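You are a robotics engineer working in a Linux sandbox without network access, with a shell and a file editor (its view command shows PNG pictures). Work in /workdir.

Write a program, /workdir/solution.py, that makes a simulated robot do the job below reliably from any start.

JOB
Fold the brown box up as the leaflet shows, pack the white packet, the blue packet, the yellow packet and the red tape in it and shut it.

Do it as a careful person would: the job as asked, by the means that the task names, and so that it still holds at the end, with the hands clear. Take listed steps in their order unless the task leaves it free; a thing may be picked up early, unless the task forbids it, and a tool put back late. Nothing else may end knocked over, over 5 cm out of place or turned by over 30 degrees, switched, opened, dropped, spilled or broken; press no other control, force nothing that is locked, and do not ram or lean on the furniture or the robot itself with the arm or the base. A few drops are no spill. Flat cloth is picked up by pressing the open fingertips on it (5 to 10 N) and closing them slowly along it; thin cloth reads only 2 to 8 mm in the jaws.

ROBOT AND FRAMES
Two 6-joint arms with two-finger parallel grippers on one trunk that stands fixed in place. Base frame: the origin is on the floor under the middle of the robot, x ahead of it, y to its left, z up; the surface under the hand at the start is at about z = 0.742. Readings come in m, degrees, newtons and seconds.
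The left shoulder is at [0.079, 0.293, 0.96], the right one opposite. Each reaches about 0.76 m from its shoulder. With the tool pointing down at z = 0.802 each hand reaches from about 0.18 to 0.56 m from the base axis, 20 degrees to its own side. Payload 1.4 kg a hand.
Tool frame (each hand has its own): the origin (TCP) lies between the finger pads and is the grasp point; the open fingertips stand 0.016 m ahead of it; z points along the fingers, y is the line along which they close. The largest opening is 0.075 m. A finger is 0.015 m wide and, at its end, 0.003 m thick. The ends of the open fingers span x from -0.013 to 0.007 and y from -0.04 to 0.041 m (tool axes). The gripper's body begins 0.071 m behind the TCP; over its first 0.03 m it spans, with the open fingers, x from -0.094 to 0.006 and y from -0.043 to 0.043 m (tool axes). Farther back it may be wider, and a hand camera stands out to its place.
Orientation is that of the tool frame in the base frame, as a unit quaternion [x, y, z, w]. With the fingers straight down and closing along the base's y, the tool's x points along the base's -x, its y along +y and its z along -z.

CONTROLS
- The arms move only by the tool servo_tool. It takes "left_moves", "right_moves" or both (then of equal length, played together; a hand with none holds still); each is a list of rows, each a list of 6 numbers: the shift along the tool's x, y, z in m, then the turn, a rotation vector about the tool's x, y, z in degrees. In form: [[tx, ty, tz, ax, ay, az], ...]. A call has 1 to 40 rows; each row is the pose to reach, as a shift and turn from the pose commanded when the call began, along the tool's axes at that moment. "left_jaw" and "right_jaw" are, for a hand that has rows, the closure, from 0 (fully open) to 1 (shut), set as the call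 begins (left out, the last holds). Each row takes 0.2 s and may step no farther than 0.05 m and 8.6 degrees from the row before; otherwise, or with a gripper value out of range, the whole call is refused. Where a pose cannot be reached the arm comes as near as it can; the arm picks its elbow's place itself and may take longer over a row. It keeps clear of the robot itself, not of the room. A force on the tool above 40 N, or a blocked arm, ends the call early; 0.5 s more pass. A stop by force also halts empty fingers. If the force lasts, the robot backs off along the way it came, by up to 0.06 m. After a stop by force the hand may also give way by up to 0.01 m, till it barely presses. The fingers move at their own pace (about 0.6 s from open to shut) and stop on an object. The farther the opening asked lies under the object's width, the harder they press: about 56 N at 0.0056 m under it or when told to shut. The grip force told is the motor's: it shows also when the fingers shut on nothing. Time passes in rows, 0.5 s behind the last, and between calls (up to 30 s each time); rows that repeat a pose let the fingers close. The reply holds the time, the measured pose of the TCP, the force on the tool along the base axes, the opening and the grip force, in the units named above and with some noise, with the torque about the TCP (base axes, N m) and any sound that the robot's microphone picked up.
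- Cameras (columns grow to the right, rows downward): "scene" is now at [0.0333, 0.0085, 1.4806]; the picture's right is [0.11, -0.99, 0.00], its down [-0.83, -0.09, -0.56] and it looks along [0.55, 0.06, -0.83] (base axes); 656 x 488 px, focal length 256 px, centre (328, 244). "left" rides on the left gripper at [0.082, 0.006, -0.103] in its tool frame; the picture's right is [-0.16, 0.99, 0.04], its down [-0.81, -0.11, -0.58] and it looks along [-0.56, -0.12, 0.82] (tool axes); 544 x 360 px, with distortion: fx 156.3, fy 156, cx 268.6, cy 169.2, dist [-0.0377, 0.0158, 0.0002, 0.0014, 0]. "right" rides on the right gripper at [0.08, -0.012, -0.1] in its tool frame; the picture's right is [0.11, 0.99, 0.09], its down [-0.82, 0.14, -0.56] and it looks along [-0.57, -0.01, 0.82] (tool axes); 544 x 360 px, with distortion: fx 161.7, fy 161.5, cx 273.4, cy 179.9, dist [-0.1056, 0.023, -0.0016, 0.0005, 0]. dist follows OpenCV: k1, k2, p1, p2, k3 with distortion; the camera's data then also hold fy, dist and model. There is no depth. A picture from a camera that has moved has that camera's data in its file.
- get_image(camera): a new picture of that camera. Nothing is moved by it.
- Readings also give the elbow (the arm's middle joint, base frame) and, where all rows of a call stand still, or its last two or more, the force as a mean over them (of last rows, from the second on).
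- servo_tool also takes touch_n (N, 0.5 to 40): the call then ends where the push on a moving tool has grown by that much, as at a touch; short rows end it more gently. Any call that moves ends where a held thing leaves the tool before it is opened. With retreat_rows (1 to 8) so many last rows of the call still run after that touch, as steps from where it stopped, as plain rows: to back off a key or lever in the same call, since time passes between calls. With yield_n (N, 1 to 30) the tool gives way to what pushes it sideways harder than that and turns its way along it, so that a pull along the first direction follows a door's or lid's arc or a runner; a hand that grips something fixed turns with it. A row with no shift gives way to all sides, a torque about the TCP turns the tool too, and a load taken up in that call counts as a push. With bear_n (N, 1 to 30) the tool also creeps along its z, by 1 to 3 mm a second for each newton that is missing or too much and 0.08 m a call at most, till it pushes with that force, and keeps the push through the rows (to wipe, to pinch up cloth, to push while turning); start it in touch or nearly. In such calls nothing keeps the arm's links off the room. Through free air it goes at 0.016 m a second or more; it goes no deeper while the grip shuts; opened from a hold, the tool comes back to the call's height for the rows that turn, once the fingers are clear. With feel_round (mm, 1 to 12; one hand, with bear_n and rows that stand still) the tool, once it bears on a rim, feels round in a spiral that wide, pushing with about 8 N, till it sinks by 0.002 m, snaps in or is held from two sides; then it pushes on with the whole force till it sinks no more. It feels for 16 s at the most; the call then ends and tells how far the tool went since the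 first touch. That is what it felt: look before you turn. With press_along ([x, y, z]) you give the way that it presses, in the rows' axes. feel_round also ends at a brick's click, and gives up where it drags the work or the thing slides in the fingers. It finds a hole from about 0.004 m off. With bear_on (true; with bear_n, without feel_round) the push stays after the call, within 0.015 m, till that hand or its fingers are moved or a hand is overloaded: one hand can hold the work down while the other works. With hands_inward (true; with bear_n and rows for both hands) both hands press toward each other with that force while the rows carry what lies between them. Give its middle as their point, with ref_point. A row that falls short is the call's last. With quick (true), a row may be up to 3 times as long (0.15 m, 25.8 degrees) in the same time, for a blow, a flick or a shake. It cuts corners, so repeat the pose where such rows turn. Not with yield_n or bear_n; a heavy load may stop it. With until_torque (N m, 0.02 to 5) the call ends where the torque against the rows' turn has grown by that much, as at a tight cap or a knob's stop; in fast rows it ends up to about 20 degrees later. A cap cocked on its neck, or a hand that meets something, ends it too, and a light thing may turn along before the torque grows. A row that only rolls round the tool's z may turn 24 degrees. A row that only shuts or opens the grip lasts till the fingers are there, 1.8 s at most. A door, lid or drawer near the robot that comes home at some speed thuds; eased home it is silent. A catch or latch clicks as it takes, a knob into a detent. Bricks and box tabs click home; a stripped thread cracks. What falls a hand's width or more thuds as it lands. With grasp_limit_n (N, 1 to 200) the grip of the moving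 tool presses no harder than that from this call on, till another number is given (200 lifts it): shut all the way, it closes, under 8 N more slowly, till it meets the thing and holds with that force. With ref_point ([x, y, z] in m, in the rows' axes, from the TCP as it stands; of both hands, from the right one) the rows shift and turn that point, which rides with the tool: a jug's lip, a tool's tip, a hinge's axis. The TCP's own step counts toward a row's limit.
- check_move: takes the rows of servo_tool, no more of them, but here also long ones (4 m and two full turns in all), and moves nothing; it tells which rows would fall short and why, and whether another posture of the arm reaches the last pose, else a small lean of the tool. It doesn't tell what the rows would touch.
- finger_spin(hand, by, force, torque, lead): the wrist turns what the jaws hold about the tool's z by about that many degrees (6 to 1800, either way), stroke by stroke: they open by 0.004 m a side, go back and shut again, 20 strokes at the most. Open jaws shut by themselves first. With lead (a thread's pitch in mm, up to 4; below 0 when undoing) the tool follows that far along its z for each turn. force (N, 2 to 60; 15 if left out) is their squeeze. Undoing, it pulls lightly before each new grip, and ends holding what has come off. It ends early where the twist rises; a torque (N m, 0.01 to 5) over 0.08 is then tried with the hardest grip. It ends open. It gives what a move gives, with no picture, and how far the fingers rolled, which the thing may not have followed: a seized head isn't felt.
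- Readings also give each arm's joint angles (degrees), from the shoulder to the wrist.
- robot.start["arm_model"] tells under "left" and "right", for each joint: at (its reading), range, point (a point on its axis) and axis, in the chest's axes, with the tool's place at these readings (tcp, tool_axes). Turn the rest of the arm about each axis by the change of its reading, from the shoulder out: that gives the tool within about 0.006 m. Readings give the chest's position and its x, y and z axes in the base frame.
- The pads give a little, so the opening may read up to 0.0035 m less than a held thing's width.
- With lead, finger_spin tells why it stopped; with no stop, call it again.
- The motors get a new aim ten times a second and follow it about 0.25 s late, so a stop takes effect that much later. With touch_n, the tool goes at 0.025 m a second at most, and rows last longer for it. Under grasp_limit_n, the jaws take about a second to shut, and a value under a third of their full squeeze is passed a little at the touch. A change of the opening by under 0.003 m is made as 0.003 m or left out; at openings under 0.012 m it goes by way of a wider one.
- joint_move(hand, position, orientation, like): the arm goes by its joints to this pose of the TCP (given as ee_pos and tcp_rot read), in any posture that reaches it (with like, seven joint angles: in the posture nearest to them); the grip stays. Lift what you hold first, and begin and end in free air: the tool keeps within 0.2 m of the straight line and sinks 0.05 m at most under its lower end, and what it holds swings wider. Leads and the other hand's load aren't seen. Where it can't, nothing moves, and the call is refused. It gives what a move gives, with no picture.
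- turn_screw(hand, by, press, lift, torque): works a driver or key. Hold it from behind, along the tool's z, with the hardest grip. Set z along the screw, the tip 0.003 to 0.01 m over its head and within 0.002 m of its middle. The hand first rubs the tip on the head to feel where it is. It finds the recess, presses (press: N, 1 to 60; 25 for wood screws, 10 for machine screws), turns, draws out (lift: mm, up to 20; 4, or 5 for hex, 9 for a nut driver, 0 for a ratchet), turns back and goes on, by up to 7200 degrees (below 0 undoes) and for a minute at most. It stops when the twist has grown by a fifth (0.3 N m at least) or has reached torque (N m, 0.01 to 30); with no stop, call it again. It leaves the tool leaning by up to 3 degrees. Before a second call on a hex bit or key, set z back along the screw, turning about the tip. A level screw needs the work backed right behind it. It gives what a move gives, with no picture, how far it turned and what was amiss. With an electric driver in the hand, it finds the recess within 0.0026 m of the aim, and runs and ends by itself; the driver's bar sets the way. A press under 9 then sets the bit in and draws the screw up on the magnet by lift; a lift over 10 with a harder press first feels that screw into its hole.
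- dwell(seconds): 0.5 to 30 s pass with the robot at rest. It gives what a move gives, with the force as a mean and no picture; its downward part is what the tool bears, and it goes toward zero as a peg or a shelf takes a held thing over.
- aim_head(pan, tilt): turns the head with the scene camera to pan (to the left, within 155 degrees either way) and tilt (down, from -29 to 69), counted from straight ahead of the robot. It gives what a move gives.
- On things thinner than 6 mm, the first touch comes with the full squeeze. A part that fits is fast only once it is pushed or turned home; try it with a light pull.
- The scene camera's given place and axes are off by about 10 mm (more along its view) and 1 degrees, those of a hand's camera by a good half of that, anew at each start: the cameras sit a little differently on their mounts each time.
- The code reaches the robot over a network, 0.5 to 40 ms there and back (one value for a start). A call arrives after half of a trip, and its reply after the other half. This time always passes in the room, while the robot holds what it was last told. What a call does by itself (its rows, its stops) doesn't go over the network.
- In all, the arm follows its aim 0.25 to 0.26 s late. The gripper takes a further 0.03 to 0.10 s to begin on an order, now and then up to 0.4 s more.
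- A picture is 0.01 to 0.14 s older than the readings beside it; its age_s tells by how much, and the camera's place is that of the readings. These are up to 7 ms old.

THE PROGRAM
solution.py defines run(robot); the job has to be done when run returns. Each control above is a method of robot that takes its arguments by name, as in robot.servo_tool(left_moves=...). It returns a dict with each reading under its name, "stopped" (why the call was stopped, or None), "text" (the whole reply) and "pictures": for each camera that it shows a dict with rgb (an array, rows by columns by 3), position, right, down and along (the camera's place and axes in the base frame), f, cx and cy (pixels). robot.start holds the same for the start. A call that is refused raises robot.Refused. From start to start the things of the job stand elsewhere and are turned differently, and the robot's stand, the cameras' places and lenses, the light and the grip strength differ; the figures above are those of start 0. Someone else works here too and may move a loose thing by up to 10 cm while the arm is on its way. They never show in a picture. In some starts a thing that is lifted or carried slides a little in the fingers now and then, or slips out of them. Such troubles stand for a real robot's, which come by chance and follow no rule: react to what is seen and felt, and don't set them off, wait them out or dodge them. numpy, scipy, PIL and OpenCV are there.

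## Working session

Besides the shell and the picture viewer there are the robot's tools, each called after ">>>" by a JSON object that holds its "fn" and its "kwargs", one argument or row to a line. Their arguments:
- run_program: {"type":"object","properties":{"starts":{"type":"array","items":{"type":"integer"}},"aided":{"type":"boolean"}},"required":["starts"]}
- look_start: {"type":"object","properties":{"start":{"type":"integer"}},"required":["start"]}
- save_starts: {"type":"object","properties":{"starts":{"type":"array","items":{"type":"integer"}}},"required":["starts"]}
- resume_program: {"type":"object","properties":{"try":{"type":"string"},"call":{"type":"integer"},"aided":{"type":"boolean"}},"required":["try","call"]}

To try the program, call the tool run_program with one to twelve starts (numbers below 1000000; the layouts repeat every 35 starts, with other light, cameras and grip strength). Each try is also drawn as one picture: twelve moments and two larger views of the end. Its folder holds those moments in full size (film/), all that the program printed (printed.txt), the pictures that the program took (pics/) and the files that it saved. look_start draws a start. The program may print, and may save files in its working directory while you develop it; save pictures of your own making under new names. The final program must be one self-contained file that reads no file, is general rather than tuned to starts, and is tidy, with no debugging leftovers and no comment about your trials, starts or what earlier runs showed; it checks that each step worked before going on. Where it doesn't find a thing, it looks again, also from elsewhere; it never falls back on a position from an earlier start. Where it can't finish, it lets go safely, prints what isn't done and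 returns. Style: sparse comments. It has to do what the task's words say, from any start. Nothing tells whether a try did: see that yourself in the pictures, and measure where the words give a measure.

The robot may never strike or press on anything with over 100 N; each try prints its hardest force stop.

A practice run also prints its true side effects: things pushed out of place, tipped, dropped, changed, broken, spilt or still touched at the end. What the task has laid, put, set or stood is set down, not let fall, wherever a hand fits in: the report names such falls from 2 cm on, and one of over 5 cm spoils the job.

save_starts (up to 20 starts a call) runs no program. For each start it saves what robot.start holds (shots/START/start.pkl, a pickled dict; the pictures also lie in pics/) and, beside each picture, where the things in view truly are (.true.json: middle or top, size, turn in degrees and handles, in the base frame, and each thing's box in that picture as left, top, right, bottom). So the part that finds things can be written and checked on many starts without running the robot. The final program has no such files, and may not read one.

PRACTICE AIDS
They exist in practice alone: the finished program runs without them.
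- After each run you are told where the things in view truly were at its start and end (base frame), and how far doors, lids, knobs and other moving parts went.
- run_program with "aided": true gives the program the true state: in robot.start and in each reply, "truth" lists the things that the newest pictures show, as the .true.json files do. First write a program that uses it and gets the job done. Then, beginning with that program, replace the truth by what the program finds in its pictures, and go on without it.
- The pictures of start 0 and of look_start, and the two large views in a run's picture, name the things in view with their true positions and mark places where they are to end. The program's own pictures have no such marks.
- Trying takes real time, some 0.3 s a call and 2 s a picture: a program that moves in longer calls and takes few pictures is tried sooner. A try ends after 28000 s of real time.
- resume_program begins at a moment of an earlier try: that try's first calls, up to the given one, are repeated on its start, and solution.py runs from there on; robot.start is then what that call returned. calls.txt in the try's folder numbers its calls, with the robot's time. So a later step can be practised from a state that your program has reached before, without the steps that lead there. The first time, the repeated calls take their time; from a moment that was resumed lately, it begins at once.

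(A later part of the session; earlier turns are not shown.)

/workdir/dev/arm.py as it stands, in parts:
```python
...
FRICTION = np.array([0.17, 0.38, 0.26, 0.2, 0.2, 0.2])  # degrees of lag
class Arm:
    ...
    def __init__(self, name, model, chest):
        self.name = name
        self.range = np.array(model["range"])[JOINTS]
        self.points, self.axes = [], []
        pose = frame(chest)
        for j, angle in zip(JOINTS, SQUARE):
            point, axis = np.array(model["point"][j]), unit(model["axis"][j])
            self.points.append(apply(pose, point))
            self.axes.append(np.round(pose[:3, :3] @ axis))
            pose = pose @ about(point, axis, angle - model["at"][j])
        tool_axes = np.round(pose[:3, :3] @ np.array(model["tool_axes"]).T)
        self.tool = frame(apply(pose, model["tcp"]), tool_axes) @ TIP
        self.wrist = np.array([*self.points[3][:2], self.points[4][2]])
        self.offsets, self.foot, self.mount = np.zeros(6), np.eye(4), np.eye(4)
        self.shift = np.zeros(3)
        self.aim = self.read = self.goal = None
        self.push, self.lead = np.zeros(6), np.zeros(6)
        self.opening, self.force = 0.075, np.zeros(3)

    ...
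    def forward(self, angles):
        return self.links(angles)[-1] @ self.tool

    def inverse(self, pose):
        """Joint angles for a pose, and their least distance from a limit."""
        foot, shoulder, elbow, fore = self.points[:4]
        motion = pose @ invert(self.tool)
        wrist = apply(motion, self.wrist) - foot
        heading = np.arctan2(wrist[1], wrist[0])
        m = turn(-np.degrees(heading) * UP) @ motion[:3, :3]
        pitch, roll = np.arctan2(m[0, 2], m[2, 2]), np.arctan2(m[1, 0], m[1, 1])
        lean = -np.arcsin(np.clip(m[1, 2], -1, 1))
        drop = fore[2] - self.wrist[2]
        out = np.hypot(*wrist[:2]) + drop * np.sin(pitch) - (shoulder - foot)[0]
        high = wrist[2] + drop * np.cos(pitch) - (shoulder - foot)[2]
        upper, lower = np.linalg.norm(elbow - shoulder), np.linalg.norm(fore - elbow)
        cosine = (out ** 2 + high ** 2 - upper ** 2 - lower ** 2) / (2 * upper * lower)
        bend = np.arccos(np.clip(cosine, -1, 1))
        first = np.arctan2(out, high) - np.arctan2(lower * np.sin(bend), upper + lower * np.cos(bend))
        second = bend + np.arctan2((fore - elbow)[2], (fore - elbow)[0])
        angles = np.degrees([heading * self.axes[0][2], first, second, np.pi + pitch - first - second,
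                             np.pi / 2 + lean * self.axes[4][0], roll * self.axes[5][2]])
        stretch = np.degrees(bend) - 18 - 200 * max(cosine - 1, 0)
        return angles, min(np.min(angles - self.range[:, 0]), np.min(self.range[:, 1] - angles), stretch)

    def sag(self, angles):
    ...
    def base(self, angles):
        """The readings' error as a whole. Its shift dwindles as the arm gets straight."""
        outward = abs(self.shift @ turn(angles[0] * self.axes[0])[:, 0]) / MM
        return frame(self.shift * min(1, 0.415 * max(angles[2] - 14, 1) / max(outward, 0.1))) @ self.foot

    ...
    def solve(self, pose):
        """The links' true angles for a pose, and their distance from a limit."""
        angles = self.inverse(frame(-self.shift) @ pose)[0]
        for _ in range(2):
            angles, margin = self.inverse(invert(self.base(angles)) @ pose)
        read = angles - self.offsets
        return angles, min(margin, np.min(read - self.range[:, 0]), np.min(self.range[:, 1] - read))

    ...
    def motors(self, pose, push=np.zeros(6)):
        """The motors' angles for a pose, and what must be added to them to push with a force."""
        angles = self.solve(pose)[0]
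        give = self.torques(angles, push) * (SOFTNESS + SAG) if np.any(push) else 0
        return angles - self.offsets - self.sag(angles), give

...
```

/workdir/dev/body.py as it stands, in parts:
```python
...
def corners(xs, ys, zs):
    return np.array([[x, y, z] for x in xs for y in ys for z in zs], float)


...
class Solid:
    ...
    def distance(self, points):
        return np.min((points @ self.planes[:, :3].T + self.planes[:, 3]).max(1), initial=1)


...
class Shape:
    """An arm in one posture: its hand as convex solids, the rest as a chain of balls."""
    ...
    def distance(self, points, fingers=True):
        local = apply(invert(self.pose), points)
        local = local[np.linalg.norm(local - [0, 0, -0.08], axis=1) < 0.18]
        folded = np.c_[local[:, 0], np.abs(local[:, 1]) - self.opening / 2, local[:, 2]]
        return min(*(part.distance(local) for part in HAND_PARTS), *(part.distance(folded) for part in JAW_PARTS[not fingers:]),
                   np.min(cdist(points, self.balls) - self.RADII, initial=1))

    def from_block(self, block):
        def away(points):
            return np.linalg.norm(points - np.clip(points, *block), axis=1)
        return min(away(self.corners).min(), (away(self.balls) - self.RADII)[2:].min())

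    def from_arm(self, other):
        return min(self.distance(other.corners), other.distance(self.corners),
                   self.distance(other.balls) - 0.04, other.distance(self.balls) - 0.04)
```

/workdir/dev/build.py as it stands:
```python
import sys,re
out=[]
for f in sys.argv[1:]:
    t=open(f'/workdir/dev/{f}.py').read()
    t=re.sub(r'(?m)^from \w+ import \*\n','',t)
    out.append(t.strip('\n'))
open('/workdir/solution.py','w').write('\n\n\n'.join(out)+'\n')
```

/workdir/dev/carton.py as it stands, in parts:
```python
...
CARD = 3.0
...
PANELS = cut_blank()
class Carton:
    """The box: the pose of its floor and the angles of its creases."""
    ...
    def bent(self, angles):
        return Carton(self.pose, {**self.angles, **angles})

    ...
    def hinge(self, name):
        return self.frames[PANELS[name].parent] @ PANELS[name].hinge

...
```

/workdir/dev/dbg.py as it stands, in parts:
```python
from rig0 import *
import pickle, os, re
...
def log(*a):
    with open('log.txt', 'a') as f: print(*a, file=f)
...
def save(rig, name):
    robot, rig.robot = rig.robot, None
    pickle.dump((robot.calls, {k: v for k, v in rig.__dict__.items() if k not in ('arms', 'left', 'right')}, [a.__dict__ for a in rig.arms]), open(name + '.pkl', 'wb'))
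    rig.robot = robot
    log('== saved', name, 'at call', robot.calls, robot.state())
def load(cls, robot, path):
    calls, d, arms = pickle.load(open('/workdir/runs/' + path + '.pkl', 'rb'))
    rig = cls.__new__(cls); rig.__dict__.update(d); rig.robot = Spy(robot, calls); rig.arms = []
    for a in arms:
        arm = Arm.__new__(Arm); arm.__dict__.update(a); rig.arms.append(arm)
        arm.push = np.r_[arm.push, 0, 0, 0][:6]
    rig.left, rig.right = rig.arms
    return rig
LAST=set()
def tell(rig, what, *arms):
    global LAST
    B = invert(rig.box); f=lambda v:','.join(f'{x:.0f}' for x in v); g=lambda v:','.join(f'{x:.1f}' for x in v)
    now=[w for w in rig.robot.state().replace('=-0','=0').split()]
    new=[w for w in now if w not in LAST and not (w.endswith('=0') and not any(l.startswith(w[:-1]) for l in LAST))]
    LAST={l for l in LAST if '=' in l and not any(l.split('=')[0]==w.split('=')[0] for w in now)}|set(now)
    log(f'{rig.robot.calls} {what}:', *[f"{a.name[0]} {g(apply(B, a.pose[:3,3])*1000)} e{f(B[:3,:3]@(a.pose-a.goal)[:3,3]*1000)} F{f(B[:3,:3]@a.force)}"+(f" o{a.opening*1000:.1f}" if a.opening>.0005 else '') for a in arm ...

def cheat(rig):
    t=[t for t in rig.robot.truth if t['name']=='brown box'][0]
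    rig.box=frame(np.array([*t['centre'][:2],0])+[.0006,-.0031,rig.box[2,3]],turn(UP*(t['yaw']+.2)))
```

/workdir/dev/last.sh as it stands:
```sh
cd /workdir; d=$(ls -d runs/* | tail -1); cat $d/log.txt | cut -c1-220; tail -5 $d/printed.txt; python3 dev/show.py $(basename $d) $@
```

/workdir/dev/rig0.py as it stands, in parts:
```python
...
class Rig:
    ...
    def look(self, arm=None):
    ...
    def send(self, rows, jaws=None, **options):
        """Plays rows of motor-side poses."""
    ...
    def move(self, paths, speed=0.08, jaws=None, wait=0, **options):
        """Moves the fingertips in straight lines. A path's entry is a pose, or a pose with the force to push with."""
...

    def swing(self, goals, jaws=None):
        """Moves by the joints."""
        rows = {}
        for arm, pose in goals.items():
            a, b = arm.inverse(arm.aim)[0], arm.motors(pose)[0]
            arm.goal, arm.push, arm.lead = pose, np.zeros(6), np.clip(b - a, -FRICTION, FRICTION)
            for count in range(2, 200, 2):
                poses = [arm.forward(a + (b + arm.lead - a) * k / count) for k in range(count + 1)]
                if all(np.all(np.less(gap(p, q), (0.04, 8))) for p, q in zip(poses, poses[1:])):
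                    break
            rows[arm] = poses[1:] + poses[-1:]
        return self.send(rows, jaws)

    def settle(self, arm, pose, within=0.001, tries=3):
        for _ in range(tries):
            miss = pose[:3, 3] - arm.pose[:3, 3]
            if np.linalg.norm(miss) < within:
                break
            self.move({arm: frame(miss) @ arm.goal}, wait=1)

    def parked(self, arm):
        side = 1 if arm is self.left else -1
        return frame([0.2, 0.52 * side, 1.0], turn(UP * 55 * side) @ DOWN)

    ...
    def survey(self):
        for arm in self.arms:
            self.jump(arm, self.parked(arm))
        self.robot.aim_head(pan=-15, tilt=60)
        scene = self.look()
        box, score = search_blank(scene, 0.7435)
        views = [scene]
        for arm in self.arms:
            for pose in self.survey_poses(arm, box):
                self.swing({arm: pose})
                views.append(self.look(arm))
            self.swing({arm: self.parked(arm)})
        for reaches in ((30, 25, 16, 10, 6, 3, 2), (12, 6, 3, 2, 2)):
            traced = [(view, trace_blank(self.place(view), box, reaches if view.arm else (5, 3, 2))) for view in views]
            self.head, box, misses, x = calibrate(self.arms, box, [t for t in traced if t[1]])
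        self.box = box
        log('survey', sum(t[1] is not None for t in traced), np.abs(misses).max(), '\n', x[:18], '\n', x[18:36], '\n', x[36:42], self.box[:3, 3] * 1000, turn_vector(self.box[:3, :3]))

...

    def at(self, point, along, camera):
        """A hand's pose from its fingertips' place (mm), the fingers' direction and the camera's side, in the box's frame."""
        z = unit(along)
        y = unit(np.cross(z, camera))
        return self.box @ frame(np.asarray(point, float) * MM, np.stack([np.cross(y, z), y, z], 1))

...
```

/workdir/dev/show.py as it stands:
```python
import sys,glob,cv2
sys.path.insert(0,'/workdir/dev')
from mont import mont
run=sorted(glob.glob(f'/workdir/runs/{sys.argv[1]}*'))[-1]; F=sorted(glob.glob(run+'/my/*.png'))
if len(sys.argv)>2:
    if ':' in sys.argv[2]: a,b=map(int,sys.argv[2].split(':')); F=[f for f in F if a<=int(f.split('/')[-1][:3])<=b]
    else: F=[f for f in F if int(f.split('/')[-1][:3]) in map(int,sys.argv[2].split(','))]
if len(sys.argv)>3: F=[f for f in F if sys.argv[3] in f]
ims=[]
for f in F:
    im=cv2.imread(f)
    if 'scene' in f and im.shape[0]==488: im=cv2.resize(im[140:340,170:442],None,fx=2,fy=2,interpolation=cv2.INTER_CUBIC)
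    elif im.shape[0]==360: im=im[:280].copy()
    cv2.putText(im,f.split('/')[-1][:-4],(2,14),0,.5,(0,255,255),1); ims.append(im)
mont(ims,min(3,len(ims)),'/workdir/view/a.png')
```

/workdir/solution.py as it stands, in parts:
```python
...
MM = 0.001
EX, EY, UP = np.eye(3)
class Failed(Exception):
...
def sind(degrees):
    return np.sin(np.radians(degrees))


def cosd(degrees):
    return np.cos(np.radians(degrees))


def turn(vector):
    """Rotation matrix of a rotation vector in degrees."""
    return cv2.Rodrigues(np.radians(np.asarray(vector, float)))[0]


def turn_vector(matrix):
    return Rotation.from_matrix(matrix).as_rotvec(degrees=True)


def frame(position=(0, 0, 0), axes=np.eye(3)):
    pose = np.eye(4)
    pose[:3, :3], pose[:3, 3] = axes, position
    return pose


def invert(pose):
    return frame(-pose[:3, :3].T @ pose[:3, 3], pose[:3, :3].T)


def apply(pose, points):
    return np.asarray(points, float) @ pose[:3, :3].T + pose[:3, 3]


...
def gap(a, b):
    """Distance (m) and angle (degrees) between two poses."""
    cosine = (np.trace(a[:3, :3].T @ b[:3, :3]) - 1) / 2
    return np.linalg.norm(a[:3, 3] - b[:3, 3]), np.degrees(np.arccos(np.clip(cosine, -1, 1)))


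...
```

```bash
cd /workdir/dev; cat > plan.py <<'E'
from rig0 import *

# ---------------------------------------------------------------- planning


class Stance:
    """A hand's pose with its opening and the force and torque that it is to push with."""

    def __init__(self, pose, opening=0.0, push=np.zeros(6)):
        self.pose, self.opening, self.push = pose, opening, push

    def shifted(self, shift):
        return Stance(frame(shift) @ self.pose, self.opening)

    def backed(self, distance):
        return self.shifted(-distance * self.pose[:3, 2])


class Straddle:
    """Stances with the jaws across a crease. Places are (out, up) in mm from the crease."""

    def __init__(self, arm, hinge, along, flip, lean):
        self.arm, self.along, self.flip, self.lean = arm, along, flip, lean
        self.hinge = hinge @ frame(along * MM * EX)

    def at(self, inner, tilt, opening, press=0.0, share=0.0, moment=0.0):
        """The inner fingertip at a place; the press acts that share of the way to the outer one."""
        axes = turn(tilt * EX)
        across = axes[:, 1] * opening * MM
        middle = np.r_[0, inner] * MM + across / 2 + axes[:, 2] * 7.5 * MM * abs(sind(self.lean))
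        pose = self.hinge @ frame(middle, axes @ turn(self.lean * EY) @ turn(self.flip * UP) @ DOWN)
        torque = np.cross(self.hinge[:3, :3] @ across * (share - 0.5), -press * UP) + moment * self.hinge[:3, 0]
        return Stance(pose, opening * MM, np.r_[-press * UP, torque])

    def around(self, angle, radius, opening=0.0, press=0.0, moment=0.0):
        """The fingers to both sides of the panel at an angle."""
        inner = turn(angle * EX) @ [0, radius, opening / 2]
        return self.at(inner[1:], angle - 90, opening, press, 0.5, moment)


class Planner(Rig):
    def shape(self, arm):
        angles = arm.solve(arm.goal)[0]
        return Shape(arm, angles, arm.opening, arm.base(angles))

    def other(self, arm):
        return self.left if arm is self.right else self.right

    def room(self, arm, angles, opening, cloud, touched, other):
        """How free a posture is: under 0 it is barred, from 1 on it is roomy."""
        shape = Shape(arm, angles, opening, arm.base(angles))
        rooms = {"plate": shape.from_block(PLATE) - 0.025, "leaflet": shape.distance(self.leaflet) - 0.012,
                 "table": min(shape.corners[32:, 2].min(), (shape.balls[:, 2] - shape.RADII).min()) - self.table - 0.006,
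                 "arm": shape.from_arm(other) - 0.025, "things": 2 * (shape.distance(cloud) - 0.003),
                 "touched": 2 * (shape.distance(touched, fingers=False) - 0.003)}
        self.why = min(rooms, key=rooms.get)
        return min(rooms.values()) / 0.015

    def ease(self, arm, steps, touched=(), floor=0.0):
        """The least room over steps, each a stance with the box as it then is."""
        least, other, postures = 1.0, self.shape(self.other(arm)), []
        for stance, _ in steps:
            angles, margin = arm.solve(stance.pose)
            if np.any(stance.push):
                margin = min(margin, arm.margin(sum(arm.motors(stance.pose, stance.push))))
            if postures and abs(angles[5] - postures[-1][5]) > 120:
                margin = -99
            least = min(least, (margin - 1) / 8)
            postures.append(angles)
            if least < floor:
                self.why = "reach"
                return least
        for angles, (stance, box) in zip(postures, steps):
            cloud = np.vstack([self.clutter(touched), box.cloud(set(PANELS) - set(touched))])
            least = min(least, self.room(arm, angles, stance.opening, cloud, box.cloud(set(PANELS) & set(touched)), other))
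            if least < floor:
                break
        return least

    def choose(self, options, steps, touched=()):
        """The best of (cost, way) options, or None; steps(way) tells what each would go through."""
        best, lowest, whys = None, np.inf, []
        for cost, way in sorted(options, key=lambda option: option[0]):
            if cost - 1 >= lowest:
                break
            floor = max(0.0, cost - lowest)
            ease = self.ease(way.arm, steps(way), touched, floor)
            whys.append(self.why)
            if ease >= floor:
                best, lowest = way, cost - ease
        log('  choose', {w: whys.count(w) for w in set(whys)}, '%.2f' % lowest, best and (best.arm.name, {k: v for k, v in vars(best).items() if np.isscalar(v)}))
        return best

    def travel(self, arm, stance):
        """Takes a hand through free air to a stance."""
        start, end = arm.solve(arm.goal)[0], arm.solve(stance.pose)[0]
        cloud, other = np.vstack([self.clutter(), self.box.cloud()]), self.shape(self.other(arm))
        opening = max(arm.opening, stance.opening or 0)

        def room(angles):
            tips = apply(arm.base(angles) @ arm.forward(angles), [[0, -opening / 2, 0], [0, opening / 2, 0]])
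            return min(self.room(arm, angles, opening, cloud, cloud[:0], other), (tips[:, 2].min() - self.table) / 0.015)

        def raised(pose, height):
            place = np.r_[pose[:2, 3], max(pose[2, 3], self.table + height)]
            return np.clip(arm.solve(frame(place, pose[:3, :3]))[0], *(arm.range + [10, -10]).T)

        def drawn_in(angles, posture):
            return np.r_[angles[0], posture, angles[5]]

        routes = [[]] + [[raised(arm.goal, h), raised(stance.pose, h)] for h in (0.1, 0.15, 0.22)]
        routes += [[route[0], drawn_in(start, posture), drawn_in(end, posture), route[1]]
                   for posture in ([15, 95, 65, 90], [-10, 105, 50, 90], [-20, 85, 50, 90]) for route in routes[1:3]]
        ends, best = (room(start), room(end)), (-np.inf, None)
        for route in routes:
            stops = [start, *route, end]
            path = np.vstack([np.linspace(a, b, int(np.max(np.abs(b - a) / [2, 2, 2, 5, 5, 8])) + 2) for a, b in zip(stops, stops[1:])])
            away = [np.max(np.abs(path - angles) / [4, 4, 4, 10, 10, 20], 1) for angles in (start, end)]
            wanted = np.minimum(1.5, np.minimum(ends[0] + away[0] / 2, ends[1] + away[1] / 2) - 0.3)
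            lack = min(room(angles) - want for angles, want in zip(path, wanted))
            best = max(best, (lack, route), key=lambda found: found[0])
            if lack >= 0:
                break
        if best[0] < 0: log('  travel lacks', best[0], len(best[1]))
        if best[0] < -1.6:
            raise Failed(f"the {arm.name} arm has no free way")
        return self.swing(arm, stance.pose, best[1], stance.opening)

    def go(self, arm, *stances, **options):
        return self.move({arm: [(s.pose, s.push) for s in stances]}, jaws=options.pop("jaws", {arm: stances[-1].opening}), **options)
E
python3 - <<'E'
s=open('/workdir/dev/arm.py').read()
s=s.replace('''        stretch = np.degrees(bend) - 18 - 200 * max(cosine - 1, 0)
        return angles, min(np.min(angles - self.range[:, 0]), np.min(self.range[:, 1] - angles), stretch)
''','''        return angles, self.margin(angles) - 200 * max(cosine - 1, 0)

    def margin(self, angles):
        return min(np.min(angles - self.range[:, 0]), np.min(self.range[:, 1] - angles))
''')
s=s.replace('''        read = angles - self.offsets
        return angles, min(margin, np.min(read - self.range[:, 0]), np.min(self.range[:, 1] - read))''','''        return angles, min(margin, self.margin(angles - self.offsets))''')
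s=s.replace('''        self.points, self.axes = [], []''','''        self.range[2, 0] = STRAIGHTEST
        self.points, self.axes = [], []''').replace('''DOWN = ''','''STRAIGHTEST = 32.0
DOWN = ''')
open('/workdir/dev/arm.py','w').write(s)
s=open('/workdir/dev/rig0.py').read()
a=s.index('    def swing('); b=s.index('    def settle')
s=s[:a]+'''    def swing(self, arm, pose, route=(), opening=None):
        """Moves by the joints, through the postures of a route."""
        stops = [arm.inverse(arm.aim)[0], *(angles - arm.offsets for angles in route), arm.motors(pose)[0]]
        arm.goal, arm.push, arm.lead = pose, np.zeros(6), np.clip(stops[-1] - stops[-2], -FRICTION, FRICTION)
        stops[-1], rows = stops[-1] + arm.lead, []
        for a, b in zip(stops, stops[1:]):
            for count in range(1, 200):
                poses = [arm.forward(angles) for angles in np.linspace(a, b, count + 1)]
                if all(np.all(np.less(gap(p, q), (0.035, 8))) for p, q in zip(poses, poses[1:])):
                    break
            rows += poses[1:] + poses[-1:]
        return self.send({arm: rows}, None if opening is None else {arm: opening})

'''+s[b:]
s=s.replace('self.swing({arm: pose})','self.swing(arm, pose)').replace('self.swing({arm: self.parked(arm)})','self.swing(arm, self.parked(arm))')
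a=s.index('    def at(self, point'); s=s[:a].rstrip()+'\n'
s=s.replace("self.box = box\n","self.box, self.table = Carton(box), box[2, 3] - CARD / 2 * MM\n").replace("self.box[:3, 3] * 1000, turn_vector(self.box[:3, :3])","box[:3, 3] * 1000, turn_vector(box[:3, :3])")
open('/workdir/dev/rig0.py','w').write(s)

s=open('/workdir/dev/dbg.py').read()
s=s.replace('from rig0 import *','from fold import *')
s=s.replace("        arm.push = np.r_[arm.push, 0, 0, 0][:6]\n","        arm.push = np.r_[arm.push, 0, 0, 0][:6]; arm.range[2,0]=STRAIGHTEST\n")
s=s.replace("    return rig\n","    if not isinstance(rig.box,tuple): rig.table=rig.box[2,3]-.0015; rig.box=(rig.box,{})\n    rig.box=Carton(*rig.box)\n    return rig\n")
s=s.replace("{k: v for k, v in rig.__dict__.items() if k not in ('arms', 'left', 'right')}","{**{k: v for k, v in rig.__dict__.items() if k not in ('arms', 'left', 'right')},'box':(rig.box.pose,rig.box.angles)}")
s=s.replace("B = invert(rig.box);","B = invert(rig.box.pose);")
a=s.index('def cheat')
s=s[:a]+'''def cheat(rig):
    angles=dict(rig.box.angles); pose=rig.box.pose; off=np.array([.0006,-.0031,0])
    for t in rig.robot.truth:
        n=t['name'][10:].replace('lid ','')
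        if n in angles and 'now' in t: angles[n]=t['now']
        if t['name']=='brown box': pose=frame(np.array([*t['centre'][:2],pose[2,3]])+off,turn(UP*(t['yaw']+.2)))
    rig.box=Carton(pose,angles)
def scene21(rig):
    rig.leaflet=np.array([[.57+.51*z+.02*(y+.13),y,rig.table+z] for y in np.arange(-.34,.09,.015) for z in np.arange(0,.27,.015)])
    rig.things={n:apply(frame([*c,rig.table],turn(UP*yaw)),corners(np.linspace(-.5,.5,7)*s[0],np.linspace(-.5,.5,6)*s[1],[.01,.021])) for n,c,s,yaw in
      (('white',(.472,.169),(.058,.046),78),('blue',(.594,.132),(.058,.042),65),('yellow',(.4,.219),(.055,.036),-19),('tape',(.324,.177),(.05,.05),0))}
'''
open('/workdir/dev/dbg.py','w').write(s)
E
cat > fold.py <<'E'
from plan import *

# ---------------------------------------------------------------- folding

PRESS, SQUEEZE = 26.0, 12.0  # N


def family(name):
    """A panel with those that hang on it."""
    return {name}.union(*(family(child) for child, panel in PANELS.items() if panel.parent == name))


class Folder(Planner):
    def straddles(self, name, places, leans=(0,)):
        return [(abs(lean) / 20 + abs(along) / 400, Straddle(arm, self.box.hinge(name), along, flip, lean))
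                for arm in self.arms for along in places for flip in (0, 180) for lean in leans]

    def prise(self, name, places):
        """One stroke that lifts a low panel: one fingertip pins the card behind the crease, the other takes the cut edge along."""
        length, angle = PANELS[name].length, self.box.angles[name]
        pin = (-9.0, CARD / 2)
        span = length * cosd(angle) - pin[0]
        low = -np.degrees((CARD - 0.4) / span)

        def steps(way):
            return [(way.at(pin, low, span + 7).backed(0.03), self.box), (way.at(pin, low, span + 7, PRESS), self.box)] + \
                [(way.at(pin, tilt, span, PRESS), self.box.bent({name: angle + tilt})) for tilt in (way.tilt / 2, way.tilt)]

        options = []
        for tilt in (50, 40, 30, 22):
            for cost, way in self.straddles(name, places):
                way.tilt = tilt
                options.append((cost + (50 - tilt) / 25, way))
        way = self.choose(options, steps, {name, PANELS[name].parent, "front wall"})
        arm = way.arm
        self.travel(arm, way.at(pin, low, span + 7).backed(0.03 + length * sind(angle) * MM))
        self.go(arm, way.at(pin, low, span + 7).backed(0.005))
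        self.settle(arm, arm.goal)
        self.go(arm, way.at(pin, low, span + 7, 3), speed=0.03, wait=1)
        self.go(arm, way.at(pin, low, span + 7, PRESS, 0.05), speed=0.03, wait=1); self.say('press', way)
        self.go(arm, way.at(pin, low, span, PRESS), jaws={arm: 0}, grasp_limit_n=SQUEEZE, wait=1); self.say('pinch', way)
        for tilt in np.arange(way.tilt, 0, -8)[::-1]:
            width = arm.opening / MM
            if width < 12:
                break
            self.go(arm, way.at(pin, tilt, width, PRESS, -0.04, 0.1), jaws=None); self.say('tilt', way)
            if arm.opening / MM < width - 5:
                break
        self.robot.dwell(seconds=6); self.look(arm)
        width = arm.opening / MM
        self.go(arm, way.at(pin, tilt, width, 3), jaws=None)
        self.go(arm, way.at((pin[0] - 3, 4), tilt, width + 12), grasp_limit_n=200); self.say('open', way)
        self.go(arm, way.at((pin[0] - 3, 4), tilt, width + 12).backed(0.03)); self.say('off', way)
E
cat > x3.py <<'E'
from dbg import *
class X(Folder):
    def clutter(self, but=()): return np.vstack([v for k,v in self.things.items() if k not in but])
    def say(self,w,way):
        a=way.arm; f=apply(invert(way.hinge)@a.pose,[[0,a.opening/2,0],[0,-a.opening/2,0]])[:,1:]*1000
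        tell(self,w+f" {f[np.argsort(f[:,0])].ravel()} r{way.hinge[:3,0]@turn_vector(a.pose[:3,:3]@a.goal[:3,:3].T):.1f}",a)
    def sync(self):
        self.look(); cheat(self); tell(self,'sync')
def run(robot):
    rig = load(X, robot, '018_start21/survey'); scene21(rig); rig.sync()
    for n in ('right side','left side'):
        rig.prise(n,(0,-35,35,-70,70)); rig.sync()
    save(rig,'a')
E
cat > b.sh <<'E'
cd /workdir/dev; python3 build.py kin arm body carton vis0 rig0 plan fold dbg $1 && python3 -m pyflakes /workdir/solution.py 2>/dev/null | head; python3 -c "import ast;ast.parse(open('/workdir/solution.py').read())"
E
bash b.sh x3
```

```text
(no output)
```

>>> {"fn": "resume_program", "kwargs": {
  "try": "018_start21",
  "call": 34,
  "aided": true
}}

```text
start 21: the program ran to its end; ended at 105 s after 37 calls; force stops 0; side effects: none; picture: runs/028_start21/film.png
truly, at the start (base frame, m): brown box middle [0.386, -0.063, 0.75], turned 173.0 degrees; white packet middle [0.472, 0.172, 0.759], turned 78.0 degrees; brown box inside top [0.386, -0.065, 0.751], turned 173.0 degrees; blue packet middle [0.594, 0.135, 0.759], turned 65.0 degrees; yellow packet middle [0.4, 0.222, 0.758], turned -19.0 degrees; red tape middle [0.324, 0.18, 0.758], turned 21.0 degrees; brown box right side middle [0.27, -0.05, 0.75], turned to 0.0 degrees (shut 90.0, open 0.0); brown box right back ear middle [0.256, -0.171, 0.75], turned to 0.0 degrees (shut 90.0, open 0.0); brown box inner wall middle [0.407, 0.115, 0.75], turned to 0.0 degrees (shut 90.0, open 0.0); brown box wall top middle [0.404, 0.087, 0.75], turned to -0.0 degrees (shut 90.0, open 0.0); brown box right front ear middle [0.284, 0.072, 0.75], turned to -0.0 degrees (shut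 90.0, open 0.0); brown box back wall middle [0.373, -0.185, 0.75], turned to -0.0 degrees (shut 90.0, open 0.0); brown box front wall middle [0.4, 0.058, 0.75], turned to -0.0 degrees (shut 90.0, open 0.0); small buffing wheel middle [0.301, 0.381, 0.755], turned -74.0 degrees; knurled nut middle [0.372, 0.382, 0.756], turned 108.0 degrees; large buffing wheel middle [0.226, 0.389, 0.755], turned -97.0 degrees
truly, at the end (base frame, m): brown box middle [0.39, -0.063, 0.75], turned 174.0 degrees; white packet middle [0.472, 0.172, 0.759], turned 78.0 degrees; brown box inside top [0.389, -0.064, 0.751], turned 174.0 degrees; blue packet middle [0.594, 0.135, 0.759], turned 65.0 degrees; yellow packet middle [0.4, 0.222, 0.758], turned -19.0 degrees; red tape middle [0.324, 0.18, 0.758], turned 21.0 degrees; brown box left back ear middle [0.491, -0.197, 0.757], turned to 0.0 degrees (shut 90.0, open 0.0); brown box left side middle [0.505, -0.076, 0.757], turned to 16.7 degrees (shut 90.0, open 0.0); brown box back wall middle [0.376, -0.184, 0.75], turned to 0.0 degrees (shut 90.0, open 0.0); brown box left lid wing middle [0.469, -0.316, 0.75], turned to 0.0 degrees (shut 90.0, open 0.0); brown box lid middle [0.363, -0.3, 0.75], turned to -0.0 degrees (shut 90.0, open 0.0); box leaflet middle [0.665, -0.13, 0.881], turned -91.0 degrees; brown box left front ear middle [0.519, 0.046, 0.757], turned to 0.0 degrees (shut 90.0, open 0.0); brown box right back ear middle [0.261, -0.171, 0.757], turned to 0.0 degrees (shut 90.0, open 0.0); brown box right side middle [0.274, -0.05, 0.757], turned to 15.2 degrees (shut 90.0, open 0.0); brown box front wall middle [0.403, 0.059, 0.75], turned to 0.1 degrees (shut 90.0, open 0.0)
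truly, parts that move: brown box right side turns from 90 (shut) to 0 (open) degrees: 0 at the start, 0 to 38.5 on the way, 15.2 at the end; brown box right back ear turns from 90 (shut) to 0 (open) degrees: 0 at the start, 0 to 0 on the way, 0 at the end; brown box inner wall turns from 90 (shut) to 0 (open) degrees: 0 at the start, 0 to 0 on the way, -0 at the end; brown box wall top turns from 90 (shut) to 0 (open) degrees: -0 at the start, -0 to -0 on the way, -0 at the end; brown box right front ear turns from 90 (shut) to 0 (open) degrees: -0 at the start, -0 to -0 on the way, 0 at the end; brown box back wall turns from 90 (shut) to 0 (open) degrees: -0 at the start, -0 to 0.1 on the way, 0 at the end; brown box front wall turns from 90 (shut) to 0 (open) degrees: -0 at the start, -0 to 0.1 on the way, 0.1 at the end; brown box lid flap turns from 90 (shut) to 0 (open) degrees: 0 at the start, 0 to 0 on the way, 0 at the end
```

```bash
bash /workdir/dev/last.sh
```

```text
35 sync: | box386,-63,750/173/0
  choose {'reach': 20, 'things': 1, 'plate': 1, 'touched': 1} -0.60 ('right', {'along': 0, 'flip': 0, 'lean': 0, 'tilt': 40})
40 press [-5.1 -2.1 61.7 -4.2] r0.7: r 119.8,-0.5,-3.2 e4,-0,-3 F2,-0,28 o66.8 |
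41 pinch [-4.3 -1.8 52.  -3.6] r0.7: r 115.4,-1.1,-2.7 e3,-1,-3 F1,0,25 o56.4 | box386,-63,750/174/0
42 tilt [-5.6 -1.6 49.7  6.4] r0.3: r 113.5,-0.7,2.4 e3,-1,-3 F2,0,28 o55.9 | Rs=12
43 tilt [-7.  -1.6 46.2 14.1] r0.4: r 111.1,-0.8,6.2 e2,-1,-3 F-0,-0,26 o55.4 | Rs=22
44 tilt [-8.4 -1.8 41.6 20.2] r-0.3: r 108.1,-0.6,9.2 e0,-1,-4 F1,-0,26 o54.6 | Rs=30
45 tilt [-8.7 -2.4 36.3 25.2] r-0.5: r 105.3,-0.1,11.4 e-0,-0,-5 F2,1,28 o52.8 | Rs=38
46 tilt [-6.2 -3.  21.2 19.4] r-0.7: r 99.0,-0.9,8.2 e-4,-1,-10 F0,-1,24 o35.4 | box389,-63,750/173/0 Rs=15
50 open [-8.2  5.3 27.6 36.3] r0.9: r 101.2,0.6,20.8 e4,1,2 F-0,1,0 o47.3 | box390,-63,750/173/0
51 off [-31.8  26.5   4.4  56.9] r0.0: r 77.8,0.4,41.7 e-1,0,-0 F2,2,1 o47.3 |
52 sync: |
  choose {'reach': 18, 'table': 1, 'things': 1} -0.70 ('right', {'along': 70, 'flip': 180, 'lean': 0, 'tilt': 50})
59 press [-9.6 -4.6 58.  -7.5] r0.1: r -115.7,69.3,-6.0 e0,-1,-6 F-1,-2,27 o67.6 |
60 pinch [-10.3  -4.4  53.9  -6.7] r0.5: r -113.3,68.7,-5.6 e-1,-1,-6 F0,-0,24 o64.2 | Ls=1
61 tilt [-12.7  -3.8  51.5  -2.4] r-0.8: r -110.9,69.1,-3.1 e4,-1,-6 F-1,-2,25 o64.2 | Ls=5
62 tilt [-14.6  -3.7  48.1   5.6] r-1.6: r -108.2,70.2,0.9 e6,0,-6 F1,-1,25 o63.4 | Ls=15
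63 tilt [-18.   -4.6  42.3  12.4] r-2.3: r -103.7,70.6,3.9 e9,1,-7 F-1,-1,25 o62.7 | Ls=24
64 tilt [-18.7  -4.9  37.   18.9] r-2.8: r -100.7,70.5,7.0 e10,1,-8 F-1,1,24 o60.6 | Ls=34
65 tilt [-17.1  -5.3  29.6  22.8] r-3.0: r -97.7,70.0,8.8 e10,-0,-10 F-1,0,24 o54.6 | box388,-63,750/173/0 Ls=40
69 open [-9.1  6.2 46.2 44.2] r0.4: r -110.1,70.3,25.2 e-3,0,3 F3,0,-1 o67.1 | box390,-63,750/174/0 Ls=17
70 off [-29.4  28.3  26.3  65.8] r-0.1: r -89.9,70.0,47.1 e0,0,-0 F-0,-1,0 o67.1 |
71 sync: |
== saved a at call 71 box390,-63,750/174/0 LBe=0 LFe=0 Ls=17 Lw=0 RBe=0 Rs=15 bw=0 fw=0 lid=-0
```

```bash
cd /workdir/dev; python3 - <<'E'
s=open('fold.py').read()
a=s.index('    def prise(')
s=s[:a]+'''    def tilted(self, name, places, tilts, leans=(0,)):
        options = []
        for tilt in tilts:
            for cost, way in self.straddles(name, places, leans):
                way.tilt = tilt
                options.append((cost + (tilts[0] - tilt) / 25, way))
        return options

    def land(self, arm, stance, height):
        """Comes down with the fingertips from that high above and lets the push build up."""
        self.travel(arm, stance.backed(height))
        self.go(arm, stance.backed(0.005))
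        self.settle(arm, arm.goal)
        self.go(arm, Stance(stance.pose, stance.opening, stance.push / 8), stance, speed=0.03, wait=1)

    def prise(self, name, places):
        """Raises a flat panel: one fingertip pins the card behind the crease, the other takes the cut edge along."""
        length, angle = PANELS[name].length, self.box.angles[name]
        pin = (-9.0, CARD / 2)
        span = length - pin[0] + 7
        low = -np.degrees((CARD - 0.4) / span)

        def steps(way):
            return [(way.at(pin, low, span).backed(0.06), self.box), (way.at(pin, low, span, PRESS), self.box)] + \\
                [(way.at(pin, way.tilt, width, PRESS), self.box.bent({name: bend})) for width, bend in ((span, 35), (5, 110))]

        way = self.choose(self.tilted(name, places, (30, 24, 18)), steps, {name, PANELS[name].parent, "front wall"})
        arm = way.arm
        self.land(arm, way.at(pin, low, span, PRESS, 0.05), 0.03 + length * sind(angle) * MM); self.say('press', way)
        for stroke in range(6):
            tilt = min(way.tilt, 22 if stroke == 0 else 90)
            self.go(arm, way.at(pin, low, span - 9, PRESS), jaws={arm: 0}, grasp_limit_n=SQUEEZE, wait=1); self.say('pinch', way)
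            self.go(arm, way.at(pin, tilt / 2, arm.opening / MM, PRESS, -0.04, 0.05),
                    way.at(pin, tilt, arm.opening / MM, PRESS, -0.04, 0.1), speed=0.02, jaws=None, wait=20); self.say('tilt', way)
            if arm.opening < 0.02:
                break
            self.go(arm, way.at(pin, low, span, PRESS, 0.05)); self.say('back', way)
        self.look(arm)
        self.go(arm, way.at(pin, tilt, arm.opening / MM, 15), jaws=None, wait=15)
        self.go(arm, way.at(pin, 0, 35, 10), grasp_limit_n=200); self.say('open', way)
        self.go(arm, way.at((-20, 6), 0, 70), way.at((-20, 70), 0, 70)); self.say('off', way)

    def crease(self, name, places, held):
        """Bends a raised panel over by shutting the jaws on it while the inner fingertip pins the card."""
        length, angle = PANELS[name].length, self.box.angles[name]
        pin = (-min(length + 7, 66 - length * cosd(angle)), CARD / 2)

        def stances(way):
            normal = np.array([sind(held), -cosd(held)])
            depth = CARD / 2 - normal @ pin
            width = min(depth / (normal @ [cosd(way.tilt), sind(way.tilt)]) if held < 160 else 99, -pin[0] - 18)
            last = np.degrees(np.arcsin(depth / width)) + held - 180 if held >= 160 else way.tilt
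            if held < 160:
                width = depth / (normal @ [cosd(way.tilt), sind(way.tilt)])
            return [way.at(pin, tilt, opening, 20) for tilt, opening in
                    [(2, 75), (way.tilt / 2, 65), *((way.tilt, w) for w in np.linspace(55, width, 3)), (last, width)]]

        def steps(way):
            path = stances(way)
            return [(path[0].backed(0.06), self.box)] + [(stance, self.box.bent({name: bend}))
                                                         for stance, bend in zip(path, np.linspace(angle, held, len(path)))]

        way = self.choose(self.tilted(name, places, (30, 25, 20), (0, -15, 15)), steps, {name, PANELS[name].parent, "front wall", "floor"})
        arm, path = way.arm, stances(way)
        self.land(arm, path[0], 0.075); self.say('press', way)
        for stance in path[1:]:
            self.go(arm, stance); self.say('bend', way)
        self.robot.dwell(seconds=8); self.look(arm)
        for stance in path[2::-1]:
            self.go(arm, stance); self.say('undo', way)
        self.go(arm, path[0].backed(0), path[0].backed(0.075)); self.say('off', way)
'''
s=s.replace('''            normal = np.array([sind(held), -cosd(held)])
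            depth = CARD / 2 - normal @ pin
            width = min(depth / (normal @ [cosd(way.tilt), sind(way.tilt)]) if held < 160 else 99, -pin[0] - 18)
            last = np.degrees(np.arcsin(depth / width)) + held - 180 if held >= 160 else way.tilt
            if held < 160:
                width = depth / (normal @ [cosd(way.tilt), sind(way.tilt)])
''','''            depth = CARD / 2 - np.dot([sind(held), -cosd(held)], pin)
            width = max(depth / sind(180 - held + way.tilt), -pin[0] - 24)
            last = np.degrees(np.arcsin(depth / width)) + held - 180
''')
open('fold.py','w').write(s)
s=open('x3.py').read()
s=s.replace("rig.prise(n,(0,-35,35,-70,70)); rig.sync()","rig.prise(n,(0,-35,35,-70,70)); rig.sync(); rig.crease(n,(0,-35,35,-70,70),143); rig.sync()")
open('x3.py','w').write(s)
E
bash b.sh x3
```

```text
(no output)
```

>>> {"fn": "resume_program", "kwargs": {
  "try": "018_start21",
  "call": 34,
  "aided": true
}}

```text
start 21: the program crashed; ended at 149 s after 47 calls; force stops 3, the hardest at 40 N; side effects: none; picture: runs/029_start21/film.png
truly, at the start (base frame, m): brown box middle [0.386, -0.063, 0.75], turned 173.0 degrees; white packet middle [0.472, 0.172, 0.759], turned 78.0 degrees; brown box inside top [0.386, -0.065, 0.751], turned 173.0 degrees; blue packet middle [0.594, 0.135, 0.759], turned 65.0 degrees; yellow packet middle [0.4, 0.222, 0.758], turned -19.0 degrees; red tape middle [0.324, 0.18, 0.758], turned 21.0 degrees; brown box right side middle [0.27, -0.05, 0.75], turned to 0.0 degrees (shut 90.0, open 0.0); brown box right back ear middle [0.256, -0.171, 0.75], turned to 0.0 degrees (shut 90.0, open 0.0); brown box inner wall middle [0.407, 0.115, 0.75], turned to 0.0 degrees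 (shut 90.0, open 0.0); brown box wall top middle [0.404, 0.087, 0.75], turned to -0.0 degrees (shut 90.0, open 0.0); brown box right front ear middle [0.284, 0.072, 0.75], turned to -0.0 degrees (shut 90.0, open 0.0); brown box back wall middle [0.373, -0.185, 0.75], turned to -0.0 degrees (shut 90.0, open 0.0); brown box front wall middle [0.4, 0.058, 0.75], turned to -0.0 degrees (shut 90.0, open 0.0); small buffing wheel middle [0.301, 0.381, 0.755], turned -74.0 degrees; knurled nut middle [0.372, 0.382, 0.756], turned 108.0 degrees; large buffing wheel middle [0.226, 0.389, 0.755], turned -97.0 degrees
truly, at the end (base frame, m): brown box middle [0.418, -0.065, 0.75], turned 175.0 degrees; white packet middle [0.472, 0.172, 0.759], turned 78.0 degrees; brown box inside top [0.418, -0.066, 0.751], turned 175.0 degrees; blue packet middle [0.594, 0.135, 0.759], turned 65.0 degrees; yellow packet middle [0.4, 0.222, 0.758], turned -19.0 degrees; red tape middle [0.324, 0.18, 0.758], turned 21.0 degrees; brown box right side middle [0.303, -0.055, 0.759], turned to 19.8 degrees (shut 90.0, open 0.0); brown box right front ear middle [0.313, 0.067, 0.759], turned to 0.0 degrees (shut 90.0, open 0.0); brown box right back ear middle [0.293, -0.177, 0.759], turned to 0.2 degrees (shut 90.0, open 0.0); brown box front wall middle [0.428, 0.057, 0.75], turned to 0.4 degrees (shut 90.0, open 0.0); brown box back wall middle [0.408, -0.187, 0.75], turned to -0.0 degrees (shut 90.0, open 0.0); brown box wall top middle [0.431, 0.086, 0.75], turned to -0.0 degrees (shut 90.0, open 0.0); brown box inner wall middle [0.433, 0.114, 0.75], turned to -0.0 degrees (shut 90.0, open 0.0); brown box left side middle [0.535, -0.074, 0.75], turned to 0.2 degrees (shut 90.0, open 0.0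); brown box right lid wing middle [0.292, -0.298, 0.75], turned to 1.1 degrees (shut 90.0, open 0.0); polishing case middle [0.211, 0.621, 0.785], turned -91.0 degrees
truly, parts that move: brown box right side turns from 90 (shut) to 0 (open) degrees: 0 at the start, 0 to 70.8 on the way, 19.8 at the end; brown box right back ear turns from 90 (shut) to 0 (open) degrees: 0 at the start, 0 to 0.2 on the way, 0.2 at the end; brown box inner wall turns from 90 (shut) to 0 (open) degrees: 0 at the start, 0 to 0 on the way, -0 at the end; brown box wall top turns from 90 (shut) to 0 (open) degrees: -0 at the start, -0 to -0 on the way, -0 at the end; brown box right front ear turns from 90 (shut) to 0 (open) degrees: -0 at the start, -0 to -0 on the way, 0 at the end; brown box back wall turns from 90 (shut) to 0 (open) degrees: -0 at the start, -0 to 2.7 on the way, -0 at the end; brown box front wall turns from 90 (shut) to 0 (open) degrees: -0 at the start, -0 to 1.7 on the way, 0.4 at the end; brown box lid flap turns from 90 (shut) to 0 (open) degrees: 0 at the start, 0 to 0 on the way, 0 at the end
Traceback (most recent call last):
  File "solution.py", line 941, in run
    rig.prise(n,(0,-35,35,-70,70)); rig.sync(); rig.crease(n,(0,-35,35,-70,70),143); rig.sync()
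    ~~~~~~~~~^^^^^^^^^^^^^^^^^^^^^
  File "solution.py", line 820, in prise
    arm = way.arm
          ^^^^^^^
AttributeError: 'NoneType' object has no attribute 'arm'
```

```bash
bash /workdir/dev/last.sh
```

```text
35 sync: | box386,-63,750/173/0
  choose {'touched': 1, 'reach': 2} -1.00 ('right', {'along': 0, 'flip': 0, 'lean': 0, 'tilt': 30})
41 press [-5.  -2.3 62.1 -3.9] r0.8: r 120.1,0.5,-3.1 e4,1,-3 F2,0,28 o67.1 |
42 pinch [-3.9 -2.5 52.8 -3.8] r1.0: r 115.9,1.4,-3.1 e4,1,-4 F1,-2,26 o56.7 | box386,-63,750/174/0
43 tilt [-8.4 -1.6 42.9 18.5] r-0.5: r 108.7,-0.2,8.4 e-0,-0,-4 F2,1,25 o55.1 | Rs=27
44 back [-2.9 -1.8 64.2 -2.7] r1.5: r 122.1,-0.7,-2.3 e6,-1,-2 F-1,-2,26 o67.1 | Rs=10
45 pinch [-4.1 -1.4 51.5 -2.6] r1.1: r 115.2,-1.0,-2.0 e4,-1,-2 F3,0,26 o55.6 | box385,-63,750/174/0
46 tilt [-8.9 -2.3 36.8 23.5] r-0.5: r 105.5,-0.3,10.6 e-1,-0,-5 F1,1,25 o52.5 | Rs=46
47 back [-1.9 -1.8 65.4 -2.1] r2.0: r 123.3,-1.1,-1.9 e7,-1,-2 F0,-2,26 o67.3 | Rs=22
48 pinch [-2.8 -1.9 50.  -3. ] r1.1: r 115.1,-1.2,-2.5 e4,-1,-3 F3,-0,27 o52.8 | box385,-62,750/174/0
49 tilt [-6.6 -2.2 35.  20.9] r-1.0: r 105.7,-0.3,9.4 e0,-0,-5 F3,1,26 o47.6 | Rs=57
50 back [-0.3 -1.5 66.3 -1.2] r2.5: r 124.5,-1.2,-1.3 e9,-1,-2 F0,-1,27 o66.6 | Rs=29
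51 pinch [ 0.4 -2.2 48.5 -2.9] r1.4: r 115.9,0.2,-2.5 e4,0,-3 F0,0,28 o48.1 | box384,-62,750/174/0
52 tilt [-4.1 -2.3 33.  19.2] r0.1: r 105.9,-0.7,8.4 e3,-1,-5 F3,1,26 o42.9 | Rs=64
53 back [ 3.1 -1.9 69.9 -0.6] r3.4: r 128.0,-1.2,-1.2 e12,-1,-1 F1,-0,27 o66.8 | Rs=34
54 pinch [ 3.3 -2.3 54.3 -2.1] r2.5: r 120.3,-0.5,-2.2 e9,-1,-3 F2,-1,29 o51.0 | box383,-61,750/174/0
55 tilt [-1.3 -2.1 33.8 18.6] r0.5: r 107.8,-1.2,8.3 e3,-1,-6 F1,0,25 o40.8 | Rs=65
  # 56 servo_tool stopped in row 5 (right hand): the force on the tool passed its limit at 40 N (the readings are from after the stop); the commanded pose is now the measured one ['stops so far: 1, the hardest at 40 N', 
56 back [ 3.3  4.5 69.1 16.1] r0.0: r 127.7,-0.2,10.3 e0,0,0 F-0,-1,0 o66.8 | box383,-62,750/174/0 Rs=36
  # 57 servo_tool stopped in row 8 (right hand): the force on the tool passed its limit at 40 N (the readings are from after the stop); the commanded pose is now the measured one ['stops so far: 2, the hardest at 40 N', 
57 pinch [ 7.1  5.  45.6  6.4] r0.0: r 117.9,-2.6,5.7 e0,0,0 F2,2,6 o38.5 | box382,-61,750/174/0 Rs=38
  # 58 servo_tool None ['stops so far: 2, the hardest at 40 N']
58 tilt [ 0.9  1.4 30.5 19.8] r1.9: r 107.2,-1.9,10.6 e8,-2,-1 F1,0,29 o34.8 | Rs=71
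  # 59 servo_tool None ['stops so far: 2, the hardest at 40 N']
59 back [ 4.7 -2.7 71.3 -1.5] r3.2: r 129.5,-3.0,-2.1 e14,-3,-2 F1,-1,29 o66.6 | box384,-61,750/174/0 Rs=39
  # 61 servo_tool None ['stops so far: 2, the hardest at 40 N']
  # 62 servo_tool None ['stops so far: 2, the hardest at 40 N']
62 open [10.6  4.2 47.7  7. ] r4.3: r 120.6,-1.9,5.6 e21,-2,4 F2,-3,16 o37.2 | box385,-62,754/174/3 Rs=18 bw=1
  # 63 servo_tool None ['stops so far: 2, the hardest at 40 N']
63 off [-16.6  64.7  53.6  65.5] r0.7: r 110.0,-0.7,65.1 e3,-1,-5 F-1,0,-2 o70.2 | box403,-67,750/173/0 Rs=26 Rw=1 bw=0 fw=1
64 sync: |
  choose {'plate': 1, 'reach': 2} -1.00 ('right', {'along': 0, 'flip': 0, 'lean': 0, 'tilt': 30})
  # 65 servo_tool None ['stops so far: 2, the hardest at 40 N']
  # 66 servo_tool None ['stops so far: 2, the hardest at 40 N']
  # 67 servo_tool None ['stops so far: 2, the hardest at 40 N']
  # 68 servo_tool None ['stops so far: 2, the hardest at 40 N']
  # 69 servo_tool None ['stops so far: 2, the hardest at 40 N']
69 press [-15.4  -1.5  59.5   2.1] r0.7: r 113.6,-1.6,0.3 e5,-2,-3 F-1,-1,25 o74.9 |
  # 70 servo_tool None ['stops so far: 2, the hardest at 40 N']
70 bend [-17.7  -1.4  44.3  15.3] r0.0: r 104.8,-0.0,6.9 e2,-0,-3 F2,1,23 o64.2 | box403,-66,750/173/0 Rs=36
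  # 71 servo_tool None ['stops so far: 2, the hardest at 40 N']
71 bend [-16.   -1.8  30.9  26.1] r0.8: r 99.0,-0.6,12.1 e4,-1,-3 F2,1,22 o54.6 | box407,-67,750/172/0 Rs=47
  # 72 servo_tool stopped in row 1 (right hand): the force on the tool passed its limit at 40 N (the readings are from after the stop); the commanded pose is now the measured one ['stops so far: 3, the hardest at 40 N', 
72 bend [-0.7  9.9 37.9 35.4] r0.0: r 110.1,5.0,22.6 e0,0,0 F-2,-1,1 o46.3 | box415,-69,750/172/0 Rs=29
  # 73 servo_tool None ['stops so far: 3, the hardest at 40 N']
73 bend [-8.7 -2.5  1.2  3.8] r2.5: r 87.7,-0.3,0.6 e10,-0,-4 F7,3,22 o11.7 | box413,-67,764/172/9 Rs=9 bw=3 fw=2
  # 74 servo_tool None ['stops so far: 3, the hardest at 40 N']
74 bend [-8.6 -2.4  1.3  3.9] r2.5: r 87.9,-0.5,0.7 e11,-0,-4 F5,0,22 o11.7 |
  # 75 dwell None ['stops so far: 3, the hardest at 40 N']
  # 77 servo_tool None ['stops so far: 3, the hardest at 40 N']
77 undo [-6.9 -1.3 37.9 28.6] r3.8: r 107.0,-1.0,13.7 e12,-1,-2 F1,-1,20 o53.8 |
  # 78 servo_tool None ['stops so far: 3, the hardest at 40 N']
78 undo [-4.8 -1.  55.6 20.1] r4.2: r 116.9,-0.5,9.5 e14,-0,-0 F1,-1,23 o64.0 |
  # 79 servo_tool None ['stops so far: 3, the hardest at 40 N']
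79 undo [-3.  -1.5 70.7  6.3] r4.1: r 125.4,-0.6,2.4 e16,-1,-0 F4,-1,28 o74.1 |
  # 80 servo_tool None ['stops so far: 3, the hardest at 40 N']
80 off [-30.7  66.1  44.2  65.9] r-2.1: r 98.3,-3.8,66.0 e-8,-4,-12 F0,0,-1 o74.9 | box418,-65,750/175/0 LFe=1 Rs=20 bw=0 fw=0
81 sync: |
  choose {'reach': 54, 'leaflet': 6} inf None
    ~~~~~~~~~^^^^^^^^^^^^^^^^^^^^^
  File "solution.py", line 820, in prise
    arm = way.arm
          ^^^^^^^
AttributeError: 'NoneType' object has no attribute 'arm'
```

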